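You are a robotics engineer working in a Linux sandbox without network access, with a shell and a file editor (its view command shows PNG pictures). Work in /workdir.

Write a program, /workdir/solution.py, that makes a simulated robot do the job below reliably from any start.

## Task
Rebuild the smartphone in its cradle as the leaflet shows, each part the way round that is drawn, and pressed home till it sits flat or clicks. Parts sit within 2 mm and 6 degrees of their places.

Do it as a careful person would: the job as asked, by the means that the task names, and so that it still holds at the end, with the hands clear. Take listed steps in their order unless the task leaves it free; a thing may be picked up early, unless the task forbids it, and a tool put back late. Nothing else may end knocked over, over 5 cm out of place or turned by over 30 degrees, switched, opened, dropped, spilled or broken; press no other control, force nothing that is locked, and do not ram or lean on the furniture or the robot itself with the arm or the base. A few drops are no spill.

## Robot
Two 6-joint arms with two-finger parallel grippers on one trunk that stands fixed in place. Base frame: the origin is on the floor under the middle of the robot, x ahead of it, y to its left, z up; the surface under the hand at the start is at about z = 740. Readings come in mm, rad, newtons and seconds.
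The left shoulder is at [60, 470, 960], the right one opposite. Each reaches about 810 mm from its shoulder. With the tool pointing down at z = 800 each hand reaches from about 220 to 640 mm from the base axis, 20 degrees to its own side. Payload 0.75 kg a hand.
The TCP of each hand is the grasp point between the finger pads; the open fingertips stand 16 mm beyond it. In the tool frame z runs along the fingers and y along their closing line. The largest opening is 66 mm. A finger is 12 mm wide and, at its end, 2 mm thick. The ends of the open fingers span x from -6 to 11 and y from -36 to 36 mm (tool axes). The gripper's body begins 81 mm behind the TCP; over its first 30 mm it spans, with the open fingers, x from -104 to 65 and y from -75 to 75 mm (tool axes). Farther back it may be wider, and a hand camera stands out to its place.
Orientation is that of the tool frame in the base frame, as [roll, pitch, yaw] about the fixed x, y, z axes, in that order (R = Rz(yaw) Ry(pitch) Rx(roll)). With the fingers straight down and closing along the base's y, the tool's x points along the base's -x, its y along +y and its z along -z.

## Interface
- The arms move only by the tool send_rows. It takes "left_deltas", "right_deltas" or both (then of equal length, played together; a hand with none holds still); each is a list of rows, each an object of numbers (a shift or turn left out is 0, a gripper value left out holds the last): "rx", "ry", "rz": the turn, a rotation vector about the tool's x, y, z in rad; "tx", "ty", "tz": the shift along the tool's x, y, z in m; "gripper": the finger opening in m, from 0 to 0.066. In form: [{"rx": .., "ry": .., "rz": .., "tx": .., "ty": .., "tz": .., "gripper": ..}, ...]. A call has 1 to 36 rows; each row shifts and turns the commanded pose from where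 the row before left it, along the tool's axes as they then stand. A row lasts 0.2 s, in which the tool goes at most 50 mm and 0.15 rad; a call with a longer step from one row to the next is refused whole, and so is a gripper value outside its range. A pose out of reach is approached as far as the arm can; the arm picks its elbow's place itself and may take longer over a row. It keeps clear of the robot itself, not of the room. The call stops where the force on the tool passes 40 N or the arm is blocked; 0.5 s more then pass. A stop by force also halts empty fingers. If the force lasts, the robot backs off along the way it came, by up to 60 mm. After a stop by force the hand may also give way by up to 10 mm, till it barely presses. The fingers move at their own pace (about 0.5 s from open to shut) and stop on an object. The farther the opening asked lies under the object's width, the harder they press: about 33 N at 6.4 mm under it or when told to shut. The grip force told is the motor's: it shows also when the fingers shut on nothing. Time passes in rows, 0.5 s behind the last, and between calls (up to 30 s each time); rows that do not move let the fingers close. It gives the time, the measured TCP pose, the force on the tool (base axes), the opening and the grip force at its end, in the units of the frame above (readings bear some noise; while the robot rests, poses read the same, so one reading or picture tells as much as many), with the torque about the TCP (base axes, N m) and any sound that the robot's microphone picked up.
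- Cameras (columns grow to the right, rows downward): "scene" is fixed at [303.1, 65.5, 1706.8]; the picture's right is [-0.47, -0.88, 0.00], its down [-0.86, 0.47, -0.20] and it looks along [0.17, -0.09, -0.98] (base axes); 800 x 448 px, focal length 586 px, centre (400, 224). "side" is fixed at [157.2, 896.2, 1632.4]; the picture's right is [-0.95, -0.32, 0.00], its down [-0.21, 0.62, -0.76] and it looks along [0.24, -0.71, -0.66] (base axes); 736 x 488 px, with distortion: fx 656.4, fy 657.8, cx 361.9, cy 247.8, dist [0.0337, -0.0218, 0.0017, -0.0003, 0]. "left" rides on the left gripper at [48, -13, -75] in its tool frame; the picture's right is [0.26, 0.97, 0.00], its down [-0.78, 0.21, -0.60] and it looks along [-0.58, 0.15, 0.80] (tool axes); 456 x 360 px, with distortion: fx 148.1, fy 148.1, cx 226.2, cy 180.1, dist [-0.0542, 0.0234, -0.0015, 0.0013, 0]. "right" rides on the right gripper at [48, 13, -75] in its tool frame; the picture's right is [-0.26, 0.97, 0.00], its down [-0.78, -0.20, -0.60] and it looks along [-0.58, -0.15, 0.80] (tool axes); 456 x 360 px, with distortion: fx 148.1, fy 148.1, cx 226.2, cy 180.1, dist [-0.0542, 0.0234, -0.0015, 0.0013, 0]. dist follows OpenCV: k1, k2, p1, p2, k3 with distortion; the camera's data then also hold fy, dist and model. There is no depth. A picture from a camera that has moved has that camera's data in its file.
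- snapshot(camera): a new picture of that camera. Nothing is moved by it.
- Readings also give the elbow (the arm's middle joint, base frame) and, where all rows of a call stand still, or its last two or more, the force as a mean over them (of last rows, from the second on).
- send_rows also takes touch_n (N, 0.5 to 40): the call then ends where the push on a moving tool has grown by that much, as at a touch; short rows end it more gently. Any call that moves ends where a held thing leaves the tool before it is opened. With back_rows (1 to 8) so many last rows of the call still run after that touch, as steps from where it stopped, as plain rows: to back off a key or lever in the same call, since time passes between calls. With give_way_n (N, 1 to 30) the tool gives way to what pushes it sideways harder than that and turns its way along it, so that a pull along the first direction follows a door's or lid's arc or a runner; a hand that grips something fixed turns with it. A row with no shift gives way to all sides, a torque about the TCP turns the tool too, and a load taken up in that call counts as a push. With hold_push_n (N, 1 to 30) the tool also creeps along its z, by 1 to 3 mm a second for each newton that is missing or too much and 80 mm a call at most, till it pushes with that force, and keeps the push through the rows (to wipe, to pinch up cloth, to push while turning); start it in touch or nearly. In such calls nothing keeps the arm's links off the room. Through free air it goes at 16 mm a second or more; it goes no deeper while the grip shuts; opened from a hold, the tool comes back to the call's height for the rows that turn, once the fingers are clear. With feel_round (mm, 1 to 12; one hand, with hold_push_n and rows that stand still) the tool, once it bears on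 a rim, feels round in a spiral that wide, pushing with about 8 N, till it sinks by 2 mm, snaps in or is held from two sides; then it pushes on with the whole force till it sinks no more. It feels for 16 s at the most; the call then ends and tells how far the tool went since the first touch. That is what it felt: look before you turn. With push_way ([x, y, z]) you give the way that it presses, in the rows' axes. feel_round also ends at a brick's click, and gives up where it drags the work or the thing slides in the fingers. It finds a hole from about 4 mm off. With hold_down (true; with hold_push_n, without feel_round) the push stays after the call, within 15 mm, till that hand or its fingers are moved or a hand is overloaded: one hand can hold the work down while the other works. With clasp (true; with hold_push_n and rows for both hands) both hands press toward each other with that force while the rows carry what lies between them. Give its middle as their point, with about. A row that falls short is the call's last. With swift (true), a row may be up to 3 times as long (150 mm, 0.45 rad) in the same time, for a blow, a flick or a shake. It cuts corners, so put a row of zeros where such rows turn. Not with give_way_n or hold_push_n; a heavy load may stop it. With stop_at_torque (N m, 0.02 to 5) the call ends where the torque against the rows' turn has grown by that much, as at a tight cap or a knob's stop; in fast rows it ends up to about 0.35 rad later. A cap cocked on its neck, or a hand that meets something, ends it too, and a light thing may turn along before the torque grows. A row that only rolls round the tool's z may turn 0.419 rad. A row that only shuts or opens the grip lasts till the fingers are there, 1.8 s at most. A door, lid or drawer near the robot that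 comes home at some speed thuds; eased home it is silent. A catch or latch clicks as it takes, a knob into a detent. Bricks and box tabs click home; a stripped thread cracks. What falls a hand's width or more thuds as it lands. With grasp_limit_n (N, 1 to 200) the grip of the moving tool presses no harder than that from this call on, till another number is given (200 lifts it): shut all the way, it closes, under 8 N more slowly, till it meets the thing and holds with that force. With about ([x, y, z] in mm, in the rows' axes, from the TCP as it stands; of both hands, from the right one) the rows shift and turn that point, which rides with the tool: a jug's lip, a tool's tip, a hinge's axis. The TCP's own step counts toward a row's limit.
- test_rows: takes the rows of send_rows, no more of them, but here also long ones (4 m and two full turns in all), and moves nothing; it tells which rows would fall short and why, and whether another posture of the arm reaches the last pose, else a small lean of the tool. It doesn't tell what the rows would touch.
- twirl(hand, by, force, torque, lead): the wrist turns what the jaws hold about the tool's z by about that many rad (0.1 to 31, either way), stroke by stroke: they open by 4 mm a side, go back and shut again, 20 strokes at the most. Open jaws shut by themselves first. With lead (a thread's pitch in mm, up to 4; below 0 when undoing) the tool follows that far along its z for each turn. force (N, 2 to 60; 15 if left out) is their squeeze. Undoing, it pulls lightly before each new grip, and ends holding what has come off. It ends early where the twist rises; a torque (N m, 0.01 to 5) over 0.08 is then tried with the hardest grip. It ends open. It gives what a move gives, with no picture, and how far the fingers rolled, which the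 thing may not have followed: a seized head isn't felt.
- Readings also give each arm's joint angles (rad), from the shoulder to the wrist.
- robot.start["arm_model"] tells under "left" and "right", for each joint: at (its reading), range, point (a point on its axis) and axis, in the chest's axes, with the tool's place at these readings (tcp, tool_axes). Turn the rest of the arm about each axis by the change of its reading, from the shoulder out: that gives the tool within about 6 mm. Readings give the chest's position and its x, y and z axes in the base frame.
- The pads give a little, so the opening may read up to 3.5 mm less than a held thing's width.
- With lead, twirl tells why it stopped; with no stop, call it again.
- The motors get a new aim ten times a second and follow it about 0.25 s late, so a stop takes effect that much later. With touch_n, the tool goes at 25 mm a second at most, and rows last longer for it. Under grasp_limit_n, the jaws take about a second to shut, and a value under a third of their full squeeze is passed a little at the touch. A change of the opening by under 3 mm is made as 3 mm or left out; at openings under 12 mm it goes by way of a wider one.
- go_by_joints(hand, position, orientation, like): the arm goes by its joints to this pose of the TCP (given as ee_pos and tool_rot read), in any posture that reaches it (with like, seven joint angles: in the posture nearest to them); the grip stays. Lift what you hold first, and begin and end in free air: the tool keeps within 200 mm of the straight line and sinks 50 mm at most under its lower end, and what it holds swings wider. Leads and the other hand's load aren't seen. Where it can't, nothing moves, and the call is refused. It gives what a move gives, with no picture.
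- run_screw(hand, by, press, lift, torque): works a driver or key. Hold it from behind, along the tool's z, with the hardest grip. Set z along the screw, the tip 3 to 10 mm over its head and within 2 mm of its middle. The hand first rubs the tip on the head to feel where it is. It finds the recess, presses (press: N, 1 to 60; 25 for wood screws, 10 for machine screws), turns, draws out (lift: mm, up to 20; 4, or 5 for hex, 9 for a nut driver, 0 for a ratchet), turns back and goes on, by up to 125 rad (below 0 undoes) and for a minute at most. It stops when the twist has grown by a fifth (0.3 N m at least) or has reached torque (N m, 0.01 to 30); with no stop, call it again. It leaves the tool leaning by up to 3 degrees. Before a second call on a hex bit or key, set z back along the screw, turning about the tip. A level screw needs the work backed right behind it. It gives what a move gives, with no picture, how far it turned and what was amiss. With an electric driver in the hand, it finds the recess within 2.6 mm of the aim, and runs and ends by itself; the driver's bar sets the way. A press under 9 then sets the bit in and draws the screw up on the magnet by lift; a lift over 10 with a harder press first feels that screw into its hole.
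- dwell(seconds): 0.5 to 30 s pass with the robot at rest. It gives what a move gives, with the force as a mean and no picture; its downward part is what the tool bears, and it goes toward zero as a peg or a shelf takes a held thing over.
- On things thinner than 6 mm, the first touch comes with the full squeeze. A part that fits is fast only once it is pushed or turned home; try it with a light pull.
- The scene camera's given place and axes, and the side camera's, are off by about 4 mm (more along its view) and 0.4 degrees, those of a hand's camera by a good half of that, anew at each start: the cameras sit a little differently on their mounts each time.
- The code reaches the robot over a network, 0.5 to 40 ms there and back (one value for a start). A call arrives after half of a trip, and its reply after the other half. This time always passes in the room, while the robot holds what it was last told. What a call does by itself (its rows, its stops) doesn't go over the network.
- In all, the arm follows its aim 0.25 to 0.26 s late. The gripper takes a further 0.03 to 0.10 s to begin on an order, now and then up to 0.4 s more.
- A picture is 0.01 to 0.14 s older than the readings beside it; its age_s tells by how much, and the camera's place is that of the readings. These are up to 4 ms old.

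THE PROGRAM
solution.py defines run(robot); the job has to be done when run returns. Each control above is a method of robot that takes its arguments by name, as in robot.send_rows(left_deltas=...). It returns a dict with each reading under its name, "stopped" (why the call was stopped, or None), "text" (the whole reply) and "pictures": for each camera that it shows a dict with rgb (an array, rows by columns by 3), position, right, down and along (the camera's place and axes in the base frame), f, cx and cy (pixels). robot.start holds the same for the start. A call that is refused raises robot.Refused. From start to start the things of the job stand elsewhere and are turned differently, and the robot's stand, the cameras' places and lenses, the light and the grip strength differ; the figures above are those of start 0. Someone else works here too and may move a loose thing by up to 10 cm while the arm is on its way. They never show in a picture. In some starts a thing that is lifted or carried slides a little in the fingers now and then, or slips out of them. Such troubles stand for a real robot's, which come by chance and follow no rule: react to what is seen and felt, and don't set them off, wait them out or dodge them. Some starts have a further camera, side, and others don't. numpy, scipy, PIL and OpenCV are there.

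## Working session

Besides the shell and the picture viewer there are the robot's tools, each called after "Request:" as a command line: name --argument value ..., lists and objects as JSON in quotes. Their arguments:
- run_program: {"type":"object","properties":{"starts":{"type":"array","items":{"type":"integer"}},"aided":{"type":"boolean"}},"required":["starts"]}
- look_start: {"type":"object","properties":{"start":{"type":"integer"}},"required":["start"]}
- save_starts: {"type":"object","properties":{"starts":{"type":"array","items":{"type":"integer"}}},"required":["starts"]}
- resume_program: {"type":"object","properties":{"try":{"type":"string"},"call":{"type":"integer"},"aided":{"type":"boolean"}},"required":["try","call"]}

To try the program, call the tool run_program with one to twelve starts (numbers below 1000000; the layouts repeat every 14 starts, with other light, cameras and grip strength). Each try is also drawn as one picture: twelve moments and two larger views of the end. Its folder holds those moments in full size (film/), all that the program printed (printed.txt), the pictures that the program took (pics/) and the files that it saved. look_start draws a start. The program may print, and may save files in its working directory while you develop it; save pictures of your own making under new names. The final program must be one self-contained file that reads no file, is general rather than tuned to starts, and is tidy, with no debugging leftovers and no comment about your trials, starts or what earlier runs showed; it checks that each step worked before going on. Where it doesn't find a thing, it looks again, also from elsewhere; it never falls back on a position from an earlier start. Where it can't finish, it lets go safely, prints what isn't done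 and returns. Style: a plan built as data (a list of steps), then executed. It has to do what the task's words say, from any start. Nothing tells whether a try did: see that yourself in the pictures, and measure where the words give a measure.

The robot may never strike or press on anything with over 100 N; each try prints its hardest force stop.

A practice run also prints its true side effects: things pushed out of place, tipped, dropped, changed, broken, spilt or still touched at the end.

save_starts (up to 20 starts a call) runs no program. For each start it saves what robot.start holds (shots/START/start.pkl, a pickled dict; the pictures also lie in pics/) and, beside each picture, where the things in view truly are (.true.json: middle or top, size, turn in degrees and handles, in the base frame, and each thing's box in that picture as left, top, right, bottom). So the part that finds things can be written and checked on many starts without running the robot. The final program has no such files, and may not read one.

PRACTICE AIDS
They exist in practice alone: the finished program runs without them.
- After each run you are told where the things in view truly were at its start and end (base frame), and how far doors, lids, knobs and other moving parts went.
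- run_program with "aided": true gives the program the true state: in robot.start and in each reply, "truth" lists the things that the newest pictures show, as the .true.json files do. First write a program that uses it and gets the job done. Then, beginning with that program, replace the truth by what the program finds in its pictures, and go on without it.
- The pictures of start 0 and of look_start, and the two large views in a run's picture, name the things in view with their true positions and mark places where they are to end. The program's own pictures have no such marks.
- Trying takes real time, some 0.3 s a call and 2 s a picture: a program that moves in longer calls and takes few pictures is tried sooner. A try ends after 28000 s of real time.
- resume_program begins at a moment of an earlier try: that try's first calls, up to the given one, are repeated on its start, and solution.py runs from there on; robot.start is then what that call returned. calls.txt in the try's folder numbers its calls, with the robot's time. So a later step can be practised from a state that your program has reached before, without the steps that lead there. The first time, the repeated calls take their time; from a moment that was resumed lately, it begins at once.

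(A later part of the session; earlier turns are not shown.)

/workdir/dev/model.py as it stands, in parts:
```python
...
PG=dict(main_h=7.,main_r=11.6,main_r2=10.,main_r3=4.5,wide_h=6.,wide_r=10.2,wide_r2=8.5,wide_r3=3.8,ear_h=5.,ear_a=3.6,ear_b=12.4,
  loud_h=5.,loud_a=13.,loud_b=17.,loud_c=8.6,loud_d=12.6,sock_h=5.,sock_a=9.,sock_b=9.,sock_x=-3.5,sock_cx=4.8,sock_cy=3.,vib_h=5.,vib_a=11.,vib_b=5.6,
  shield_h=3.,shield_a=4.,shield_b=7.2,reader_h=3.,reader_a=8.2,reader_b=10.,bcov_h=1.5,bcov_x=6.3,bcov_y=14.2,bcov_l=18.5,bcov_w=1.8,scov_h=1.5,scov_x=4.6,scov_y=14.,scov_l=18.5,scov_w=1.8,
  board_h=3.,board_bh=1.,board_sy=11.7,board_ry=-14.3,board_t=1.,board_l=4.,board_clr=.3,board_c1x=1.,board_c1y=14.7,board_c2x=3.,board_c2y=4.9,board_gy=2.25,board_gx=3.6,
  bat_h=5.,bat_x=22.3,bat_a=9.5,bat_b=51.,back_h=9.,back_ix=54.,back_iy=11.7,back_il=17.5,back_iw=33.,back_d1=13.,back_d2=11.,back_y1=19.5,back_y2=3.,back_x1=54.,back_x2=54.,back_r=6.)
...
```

```bash
cd /workdir; cat dev/geo.py; cat dev/dbg.py; cat tmp/v.py; cat solution.py
```

```text
from model import *; from dbg import *
np.set_printoptions(precision=2,suppress=True,linewidth=200)
def geofit(views,build,G,keys,iters=3,h=.2,sig=1.5,S=5,pose_sig=(10,10,10,.1,.1,.1),verbose=True,fixpose=False):
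    """views: dict(pic, T (body pose in cam), still(list fn T->bodies))"""
    G0=dict(G); n=len(keys)
    for it in range(iters):
        if build: base=build(G); alt=[(build({**G,k:G[k]+h}),build({**G,k:G[k]-h})) for k in keys]
        A=np.eye(n)/sig**2; b=-np.array([G[k]-G0[k] for k in keys])/sig**2; back=[]
        for v in views:
            if not build: base=v['build'](G); alt=[(v['build']({**G,k:G[k]+h}),v['build']({**G,k:G[k]-h})) for k in keys]
            pic,T=v['pic'],v['T']; still=v['still'](T); win=carry(T,v.get('win',base.v))
            tp=Template(pic,[(base,T)],still,1,win,S=S)
            if tp.empty: continue
            for j in range(4): tp.normal_equations(np.eye(4),T,1,8)
            use,t,U,V,gx,gy,r=tp.last; col=dict(zip(tp.kept,tp.colours))
            def img(s):
                hh,ww=tp.size; pt=tp.pitch
                face,near,drawn=raster([(s,T)]+still,*(tp.lo-pt*(S-1)/(2*S)),pt/S,ww*S,hh*S)
                lut=np.array([col.get(p,paint_colour(p) if p!='?' else np.zeros(3)) for p,_ in drawn],np.float32)
                m=smooth(cv2.resize(lut[face],(ww,hh),interpolation=cv2.INTER_AREA),pic.blur); m[...,1:]=smooth(m[...,1:],.9)
                return m[tp.at][use]
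            Jg=np.stack([(img(a)-img(c))/(2*h) for a,c in alt],-1)
            Jp=-(gx[...,None]*U[:,None]+gy[...,None]*V[:,None])
            J=np.concatenate([Jg,Jp],-1).reshape(-1,n+6); W=np.repeat(t,3); rr=r.ravel()
            noise=6*max(np.sum(W*rr*rr)/t.sum(),30); v['rms']=np.sqrt(np.mean(rr*rr))
            H=J.T@(W[:,None]*J)/noise; g=J.T@(W*rr)/noise
            ps=np.array(v.get('sig',pose_sig),float)
            P=np.diag(1/ps**2); g[n:]-=P@untwist(inv(v.get('T0',T))@T)
            Hi=np.linalg.inv(H[n:,n:]+P)
            A+=H[:n,:n]-H[:n,n:]@Hi@H[n:,:n]; b+=g[:n]-H[:n,n:]@Hi@g[n:]
            back.append((v,Hi,H[n:,:n],g[n:])); v['tpl']=tp
        d=np.linalg.solve(A,b)*1.2
        for k,x in zip(keys,d): G[k]=round(G[k]+x,3)
        for v,Hi,Hc,g in back: v['T']=v['T']@twist(Hi@(g*1.2-Hc@d))
        if verbose: print(it,'rms',np.array([v['rms'] for v in views]),'maxd',abs(d).max())
    sd=np.sqrt(np.diag(np.linalg.inv(A)))
    print(', '.join(f"{k}={G[k]:.2f}±{s:.2f}" for k,s in zip(keys,sd)))
    return G
from vis import *
def panels(tpl,scale=3,rot=True,which=(0,1,2),D=None):
    if tpl.empty: return np.zeros((20,20,3),np.uint8)
    B=np.linalg.inv(YCC).T; h,w=tpl.size
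    x,y=np.meshgrid(tpl.lo[0]+tpl.pitch*np.arange(w),tpl.lo[1]+tpl.pitch*np.arange(h))
    raw=tpl.pic.sample(np.c_[x.ravel(),y.ravel(),np.ones(h*w)],1)[0].reshape(h,w,3)@B
    mod=tpl.palette[tpl.label]@B; mod[tpl.at]=tpl.model@B
    res=np.full((h,w,3),100.); res[tpl.at]=128+2*((tpl.image-tpl.model)@B)*tpl.inside[:,None]
    ims=[np.clip((raw,mod,res)[i],0,255).astype(np.uint8)[...,::-1] for i in which]
    if rot: ims=[a[::-1,::-1] for a in ims]
    return np.hstack([cv2.resize(a,None,fx=scale,fy=scale,interpolation=cv2.INTER_CUBIC) for a in ims])
def stack(ims,axis=0):
    n=max(a.shape[1-axis] for a in ims)
    return np.concatenate([cv2.copyMakeBorder(a,0,(n-a.shape[0])*axis+2,0,(n-a.shape[1])*(1-axis)+2,cv2.BORDER_CONSTANT) for a in ims],axis)
def sheet(ims,width=1800):
    rows=[[]];x=0
    for a in ims:
        if x+a.shape[1]>width and rows[-1]: rows.append([]);x=0
        rows[-1].append(a);x+=a.shape[1]+2
    return stack([stack(r,1) for r in rows])
def label(im,t):
    im=np.ascontiguousarray(im); cv2.putText(im,str(t),(3,12),0,0.45,(0,0,0),3); cv2.putText(im,str(t),(3,12),0,0.45,(0,255,255),1); return im
import pickle,sys,cv2,numpy as np
def view(log,idx,out,scale=2,cols=2,crop=(0,0,456,360)):
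    ims=[]
    for i in idx:
        im=log[i]['pic']['rgb'][crop[1]:crop[3],crop[0]:crop[2],::-1]
        im=cv2.resize(im[::-1,::-1],None,fx=scale,fy=scale,interpolation=cv2.INTER_CUBIC)
        cv2.putText(im,f"{i} {log[i]['tag']}",(3,14),0,0.5,(0,255,255),1)
        ims.append(im)
    while len(ims)%cols: ims.append(ims[0]*0)
    cv2.imwrite(out,np.vstack([np.hstack(ims[i:i+cols]) for i in range(0,len(ims),cols)]))
if __name__=='__main__':
    log=pickle.load(open(sys.argv[1],'rb'))
    view(log,eval(sys.argv[2]),'tmp/a.png',float(sys.argv[3]),int(sys.argv[4]),eval(sys.argv[5]) if len(sys.argv)>5 else (0,0,456,360))
import sys; sys.path.insert(0,'/workdir/dev')
from base import *
def run(robot):
    L=J(robot,'left'); R=J(robot,'right')
    L.goT((520,305,860),down(0,0)); L.goT((520,305,800),down(0,0))
    R.goT((590,-240,860),down(0,10)); R.goT((590,-240,805),down(0,10))
    for w in (66,52,38,24,12,0,18,60):
        L.r=R.r=robot.send_rows(left_deltas=[{'gripper':w/1000},{},{}],right_deltas=[{'gripper':w/1000},{},{}])
        print(w,L.r['left_grip_width'],L.r['right_grip_width'],L.r['time_s'])
        L.snap(f'w{w}'); R.snap(f'w{w}')
    L.send([{'gripper':.066}]); R.send([{'gripper':.066}])
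    for p,y,l in [((530,-200,830),-180,-30),((470,-170,800),-180,-30),((400,-170,800),-180,-20),((540,-130,800),-180,-30),((420,-60,810),-180,-10),((480,-40,810),-180,-35),((480,-20,820),90,35),((520,-170,800),90,0),((450,-170,800),-90,0)]:
        R.goT(R.p+(0,0,30),R.R)
        if R.goT(p,down(y,l)): R.snap(str((p,y,l)))
    R.goT((400,-280,900),down(0,0))
    L.goT((520,305,860),down(0,0))
    for p,y,l in [((560,212,830),-180,-30),((600,212,800),-180,-35),((510,212,800),-180,-25),((420,220,795),-180,-25),((420,300,795),-180,-25),((400,60,800),-180,-25),((490,44,800),-180,-25),((540,44,810),-180,-35),((595,44,800),-180,-38),((490,44,800),90,-35),((540,44,800),90,-35),((500,44,800),-90,35)]:
        L.goT(L.p+(0,0,30),L.R)
        if L.goT(p,down(y,l)): L.snap(str((p,y,l)))
        if p[0] in(595,) or y==90: L.snap('scene','scene')
    pickle.dump(L.log+R.log,open('log.pkl','wb'))
```

View /workdir/start0/pics/000_scene.png

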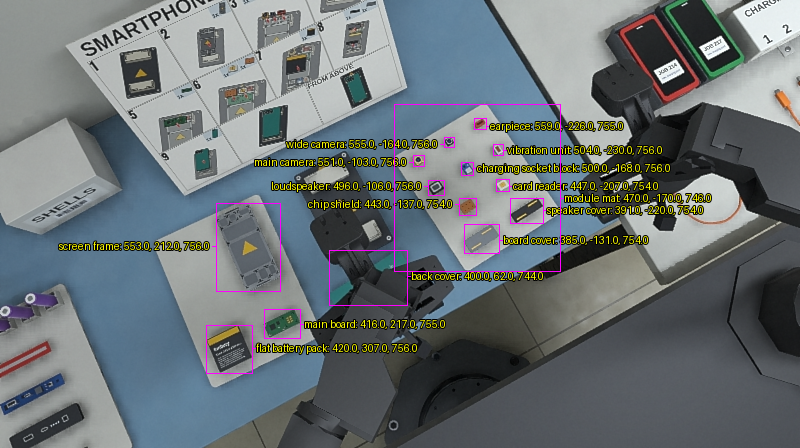

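```bash
cd /workdir; cat dev/kin.py; cat shots/0/pics/000_scene.true.json | head -c 5000; ls shots/0/pics; cat runs/009_start14/calls.txt | head -5; ls runs/009_start14
```

```text
import numpy as np
from scipy.spatial.transform import Rotation as Rot
def skew(w): return np.array([[0,-w[2],w[1]],[w[2],0,-w[0]],[-w[1],w[0],0.]])
def rot(v):
    a=np.linalg.norm(v)
    if a<1e-12: return np.eye(3)
    K=skew(np.asarray(v)/a); return np.eye(3)+np.sin(a)*K+(1-np.cos(a))*K@K
def T_(R,p):
    T=np.eye(4);T[:3,:3]=R;T[:3,3]=p;return T
IDX=[0,1,3,4,5,6]
class Kin:
    def __init__(s,start,h):
        m=start['arm_model'][h]; c=np.array([0,0,960.])
        s.at=np.array(m['at'])[IDX]; s.pt=np.array(m['point'])[IDX]+c
        s.ax=np.array(m['axis'])[IDX]; s.ax/=np.linalg.norm(s.ax,axis=1)[:,None]
        s.rng=np.array(m['range'])[IDX]
        U,_,V=np.linalg.svd(np.array(m['tool_axes']).T)
        s.T0=T_(U@V,np.array(m['tcp'])+c)
    def fk(s,q,jac=False):
        T=np.eye(4); P=[];A=[]
        for i in range(6):
            P.append(T[:3,:3]@s.pt[i]+T[:3,3]);A.append(T[:3,:3]@s.ax[i])
            R=rot(s.ax[i]*(q[i]-s.at[i])); T=T@T_(R,s.pt[i]-R@s.pt[i])
        T=T@s.T0
        if not jac: return T
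        P=np.array(P);A=np.array(A)
        return T,np.vstack([np.cross(A,T[:3,3]-P).T,A.T]),P,A
    def ik(s,T,q):
        q=np.array(q,float)
        for i in range(60):
            F,J,_,_=s.fk(q,True)
            e=np.r_[T[:3,3]-F[:3,3],200*Rot.from_matrix(T[:3,:3]@F[:3,:3].T).as_rotvec()]
            J[3:]*=200
            d=np.linalg.solve(J.T@J+4*np.eye(6),J.T@e)
            d*=min(1,0.3/max(abs(d).max(),1e-9))
            q=np.clip(q+d,s.rng[:,0],s.rng[:,1])
            if abs(d).max()<1e-6: break
        return q,np.linalg.norm(e)
    def read(s,r,h):
        q0=np.array(r[h+'_joint angles'])[IDX]; q=q0.copy()
        p=np.array(r[h+'_ee_pos']); R=Rot.from_euler('xyz',r[h+'_tool_rot']).as_matrix(); el=np.array(r[h+'_elbow'])
        for i in range(2):
            F,J,P,A=s.fk(q,True)
            Je=np.zeros((3,6)); Je[:,:2]=np.cross(A[:2],P[2]-P[:2]).T
            M=np.vstack([J[:3]/.08,J[3:]/.0005,Je/8,np.eye(6)/.0007])
            e=np.r_[(p-F[:3,3])/.08,Rot.from_matrix(R@F[:3,:3].T).as_rotvec()/.0005,(el-P[2])/8,(q0-q)/.0007]
            d=np.linalg.lstsq(M,e,rcond=None)[0]; q=q+d
        s.res=e-M@d
        return q
{"time_s": 0.0, "things": [{"name": "screen frame", "centre": [553.0, 212.0, 756.0], "size": [60.0, 136.0, 7.0], "yaw": -92.0, "tilt": 0, "foot_top_z": [753.0, 760.0], "box": [216, 203, 280, 291]}, {"name": "earpiece", "centre": [559.0, -226.0, 755.0], "size": [18.0, 10.0, 5.0], "yaw": -86.0, "tilt": 0, "foot_top_z": [753.0, 758.0], "box": [474, 118, 486, 129]}, {"name": "loudspeaker", "centre": [496.0, -106.0, 756.0], "size": [22.0, 18.0, 5.0], "yaw": -86.0, "tilt": 0, "foot_top_z": [753.0, 758.0], "box": [428, 180, 444, 195]}, {"name": "vibration unit", "centre": [504.0, -230.0, 756.0], "size": [11.0, 16.0, 5.0], "yaw": -86.0, "tilt": 0, "foot_top_z":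 [753.0, 758.0], "box": [493, 144, 503, 155]}, {"name": "main board", "centre": [416.0, 217.0, 755.0], "size": [53.0, 24.0, 4.0], "yaw": -92.0, "tilt": 0, "foot_top_z": [753.0, 757.0], "box": [264, 309, 300, 338]}, {"name": "flat battery pack", "centre": [420.0, 307.0, 756.0], "size": [53.0, 56.0, 5.0], "yaw": -92.0, "tilt": 0, "foot_top_z": [753.0, 758.0], "box": [206, 325, 252, 373]}, {"name": "main camera", "centre": [551.0, -103.0, 756.0], "size": [14.0, 14.0, 7.0], "yaw": -86.0, "tilt": 0, "foot_top_z": [753.0, 760.0], "box": [413, 155, 424, 166]}, {"name": "wide camera", "centre": [555.0, -164.0, 756.0], "size": [12.0, 12.0, 6.0], "yaw": -86.0, "tilt": 0, "foot_top_z": [753.0, 759.0], "box": [444, 137, 454, 147]}, {"name": "charging socket block", "centre": [500.0, -168.0, 756.0], "size": [14.0, 18.0, 5.0], "yaw": -86.0, "tilt": 0, "foot_top_z": [753.0, 758.0], "box": [461, 162, 473, 175]}, {"name": "chip shield", "centre": [443.0, -137.0, 754.0], "size": [24.0, 18.0, 3.0], "yaw": -86.0, "tilt": 0, "foot_top_z": [753.0, 756.0], "box": [459, 198, 476, 215]}, {"name": "card reader", "centre": [447.0, -207.0, 754.0], "size": [17.0, 14.0, 3.0], "yaw": -86.0, "tilt": 0, "foot_top_z": [753.0, 756.0], "box": [496, 179, 509, 191]}, {"name": "board cover", "centre": [385.0, -131.0, 754.0], "size": [55.0, 24.0, 2.0], "yaw": -86.0, "tilt": 0, "foot_top_z": [753.0, 754.0], "box": [464, 224, 499, 253]}, {"name": "speaker cover", "centre": [391.0, -220.0, 754.0], "size": [55.0, 18.0, 2.0], "yaw": -86.0, "tilt": 0, "foot_top_z": [753.0, 754.0], "box": [510, 198, 543, 223]}, {"name": "back cover", "centre": [400.0, 62.0, 744.0], "size": [60.0, 136.0, 9.0], "yaw": 5.0, "tilt": 0, "foot_top_z": [740.0, 749.0], "box": [329, 250, 407, 305]}, {"name": "module mat", "centre": [470.0, -170.0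, 746.0], "size": [190.0, 230.0, 13.0], "yaw": -86.0, "tilt": 0, "foot_top_z": [740.0, 753.0], "box": [394, 104, 560, 271]}, {"name": "wide plug", "centre": [354.0, -458.0, 744.0], "size": [17.0, 9.0, 39.0], "yaw": -90.0, "tilt": 90, "foot_top_z": [740.0, 749.0]}]}000_left.json
000_left.png
000_left.true.json
000_right.json
000_right.png
000_right.true.json
000_scene.json
000_scene.png
000_scene.true.json
000_side.json
000_side.png
000_side.true.json
1 3.4 s send_rows
2 4.7 s send_rows
3 7.4 s send_rows
4 8.7 s send_rows
5 9.8 s send_rows
calls.txt
film
film.png
log.pkl
pics
printed.txt
solution.py
```

```bash
cd /workdir
python3 - <<'EOF'
import json,glob,pickle
import numpy as np
for s in range(14):
    th={}
    for f in glob.glob(f'shots/{s}/pics/*.true.json'):
        for t in json.load(open(f))['things']: th[t['name']]=t
    print(s,[ (k[:9],th[k]['centre'],th[k]['yaw'],th[k]['tilt']) for k in ('module mat','screen frame','back cover') if k in th], [k for k in th if k not in ('module mat','screen frame','back cover','earpiece','loudspeaker','vibration unit','main board','flat battery pack','main camera','wide camera','charging socket block','chip shield','card reader','board cover','speaker cover')])
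st=pickle.load(open('shots/0/start.pkl','rb')); print(st.keys()); print(st['text'][:1500])
EOF
cat runs/009_start14/printed.txt | tail -30
```

```text
0 [('module ma', [470.0, -170.0, 746.0], -86.0, 0), ('screen fr', [553.0, 212.0, 756.0], -92.0, 0), ('back cove', [400.0, 62.0, 744.0], 5.0, 0)] ['wide plug']
1 [('module ma', [510.0, -173.0, 746.0], -86.0, 0), ('screen fr', [525.0, 181.0, 756.0], -90.0, 0), ('back cove', [562.0, 311.0, 750.0], 135.0, 0)] ['wide plug']
2 [('module ma', [481.0, -278.0, 746.0], -104.0, 0), ('screen fr', [552.0, 103.0, 756.0], -78.0, 0), ('back cove', [525.0, 219.0, 750.0], -93.0, 0)] ['wide parts mat']
3 [('module ma', [527.0, -205.0, 746.0], -97.0, 0), ('screen fr', [570.0, 210.0, 756.0], -80.0, 0), ('back cove', [595.0, 354.0, 748.0], 80.0, 6)] ['wide parts mat']
4 [('module ma', [486.0, -224.0, 746.0], -104.0, 0), ('screen fr', [570.0, 149.0, 756.0], -84.0, 0), ('back cove', [534.0, 320.0, 748.0], 64.0, 4)] ['wide parts mat']
5 [('module ma', [536.0, -259.0, 746.0], -86.0, 0), ('screen fr', [545.0, 153.0, 756.0], -80.0, 0), ('back cove', [559.0, 280.0, 750.0], 121.0, 0)] ['wide plug']
6 [('module ma', [501.0, -190.0, 746.0], -100.0, 0), ('screen fr', [540.0, 188.0, 756.0], -101.0, 0), ('back cove', [523.0, 305.0, 750.0], -15.0, 0)] ['wide plug']
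7 [('module ma', [500.0, -205.0, 746.0], -95.0, 0), ('screen fr', [565.0, 200.0, 756.0], -94.0, 0), ('back cove', [496.0, 121.0, 750.0], -102.0, 0)] ['wide parts mat']
8 [('module ma', [526.0, -244.0, 746.0], -93.0, 0), ('screen fr', [553.0, 155.0, 756.0], -75.0, 0), ('back cove', [510.0, 272.0, 750.0], 53.0, 0)] ['wide parts mat']
9 [('module ma', [491.0, -96.0, 746.0], -87.0, 0), ('screen fr', [531.0, 227.0, 756.0], -88.0, 0), ('back cove', [514.0, 391.0, 749.0], -15.0, 4)] ['wide parts mat']
10 [('module ma', [460.0, -115.0, 746.0], -98.0, 0), ('screen fr', [550.0, 207.0, 756.0], -69.0, 0), ('back cove', [519.0, 349.0, 750.0], -104.0, 5)] ['wide parts mat']
11 [('module ma', [523.0, -191.0, 746.0], -80.0, 0), ('screen fr', [533.0, 211.0, 756.0], -79.0, 0), ('back cove', [471.0, 386.0, 748.0], 10.0, 3)] ['wide parts mat']
12 [('module ma', [470.0, -139.0, 746.0], -104.0, 0), ('screen fr', [522.0, 227.0, 756.0], -100.0, 0), ('back cove', [548.0, 382.0, 749.0], -79.0, 5)] ['wide parts mat']
13 [('module ma', [477.0, -172.0, 746.0], -93.0, 0), ('screen fr', [551.0, 245.0, 756.0], -99.0, 0), ('back cove', [602.0, 405.0, 748.0], 37.0, 4)] ['wide parts mat']
dict_keys(['stopped', 'text', 'time_s', 'left_ee_pos', 'left_tool_rot', 'left_wrist_force', 'left_wrist_torque', 'left_grip_width', 'left_grasp_force', 'left_joint angles', 'left_elbow', 'right_ee_pos', 'right_tool_rot', 'right_wrist_force', 'right_wrist_torque', 'right_grip_width', 'right_grasp_force', 'right_joint angles', 'right_elbow', 'chest position', 'chest axes', 'pictures', 'arm_model'])
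time_s: 0.0
left_ee_pos: [345.6, 71.6, 998.5]
left_tool_rot: [3.124, -0.012, 3.138]
left_wrist_force: [-0.4, -0.6, -0.3]
left_wrist_torque: [0.01, 0.03, 0.01]
left_grip_width: 65.9
left_grasp_force: 0.0
left_joint angles: [0.949, 0.494, 0.0, 1.07, 0.0, 1.6, 0.944]
left_elbow: [173.0, 312.1, 1196.0]
right_ee_pos: [332.9, -252.4, 1026.7]
right_tool_rot: [-3.131, -0.014, -3.14]
right_wrist_force: [-0.2, 0.1, -0.1]
right_wrist_torque: [-0.02, 0.0, 0.02]
right_grip_width: 65.9
right_grasp_force: 0.2
right_joint angles: [0.672, -0.016, 0.0, 1.702, 0.0, 1.473, 0.668]
right_elbow: [103.1, -436.2, 1260.9]
chest position: [0.2, -0.1, 959.9]
chest axes: [[1.0, 0.0, 0.0], [0.0, 1.0, 0.0], [0.0, 0.0, 1.0]]
66 66.0 66.0 9.8
52 52.1 52.1 11.2
38 37.9 37.9 12.7
24 24.0 24.0 14.1
12 12.0 12.0 15.4
0 0.0 0.0 16.7
18 18.0 18.0 18.1
60 60.0 59.8 19.4
IK short (530, -200, 830) 226.84212509305516
IK short (470, -170, 800) 289.14511245314594
IK short (400, -170, 800) 256.3881740152604
IK short (540, -130, 800) 237.59442332989386
IK short (420, -60, 810) 212.42580965636853
IK short (480, -40, 810) 291.42136029751737
IK short (450, -170, 800) 200.67860707903017
IK short (560, 212, 830) 204.1991426253893
IK short (600, 212, 800) 225.98763334102475
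IK short (510, 212, 800) 214.06374275099503
IK short (420, 220, 795) 284.3078335349208
IK short (420, 300, 795) 275.1444807910173
IK short (400, 60, 800) 288.88829641990725
IK short (490, 44, 800) 238.29082847788564
IK short (540, 44, 810) 253.01399223689373
IK short [ 520.  305. 1130.] 6.9346337744504725
IK short (595, 44, 800) 227.11972983850248
IK short [ 520.  305. 1130.] 6.9346337744504725
```

```bash
cd /workdir; cat >> dev/model.py <<'EOF'
PG.update(main_r=11.2,main_r2=9.55,main_r3=4.3,wide_r=9.75,wide_r2=7.85,wide_r3=3.7,ear_h=4.5,ear_a=3.7,ear_b=12.7,loud_a=12.3,loud_b=16.4,loud_c=8.,loud_d=12.15,
  sock_a=8.1,sock_b=9.1,sock_x=-4.5,sock_cx=4.65,vib_a=10.8,vib_b=5.8,shield_b=7.,reader_a=7.9,reader_b=9.9,bcov_h=1.5,bcov_x=6.,bcov_y=14.,bcov_l=18.,bcov_w=1.65,scov_x=4.5,scov_l=18.,scov_w=1.65,mat_r=7.5)
EOF
python3 tmp/v.py runs/004_start14/log.pkl "[9,10,11,12,13,14]" 1.3 3; python3 - <<'EOF'
import pickle
log=pickle.load(open('/workdir/runs/008_start14/log.pkl','rb'))
for i,l in enumerate(log): print(i,l['tag'],l['cam'])
EOF
```

```text
0 none left
1 none left
2 none left
3 none left
4 none left
5 none left
6 none left
7 none left
8 A left
9 A left
10 A left
11 A left
12 A left
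13 A left
14 A left
15 A left
16 B left
17 B left
18 B left
19 B left
20 B left
21 B left
22 B left
23 B left
24 C left
25 C left
26 C left
27 C left
28 C left
29 C left
30 C left
31 C left
32 D left
33 D left
34 D left
35 D left
36 D left
37 D left
38 D left
39 D left
```

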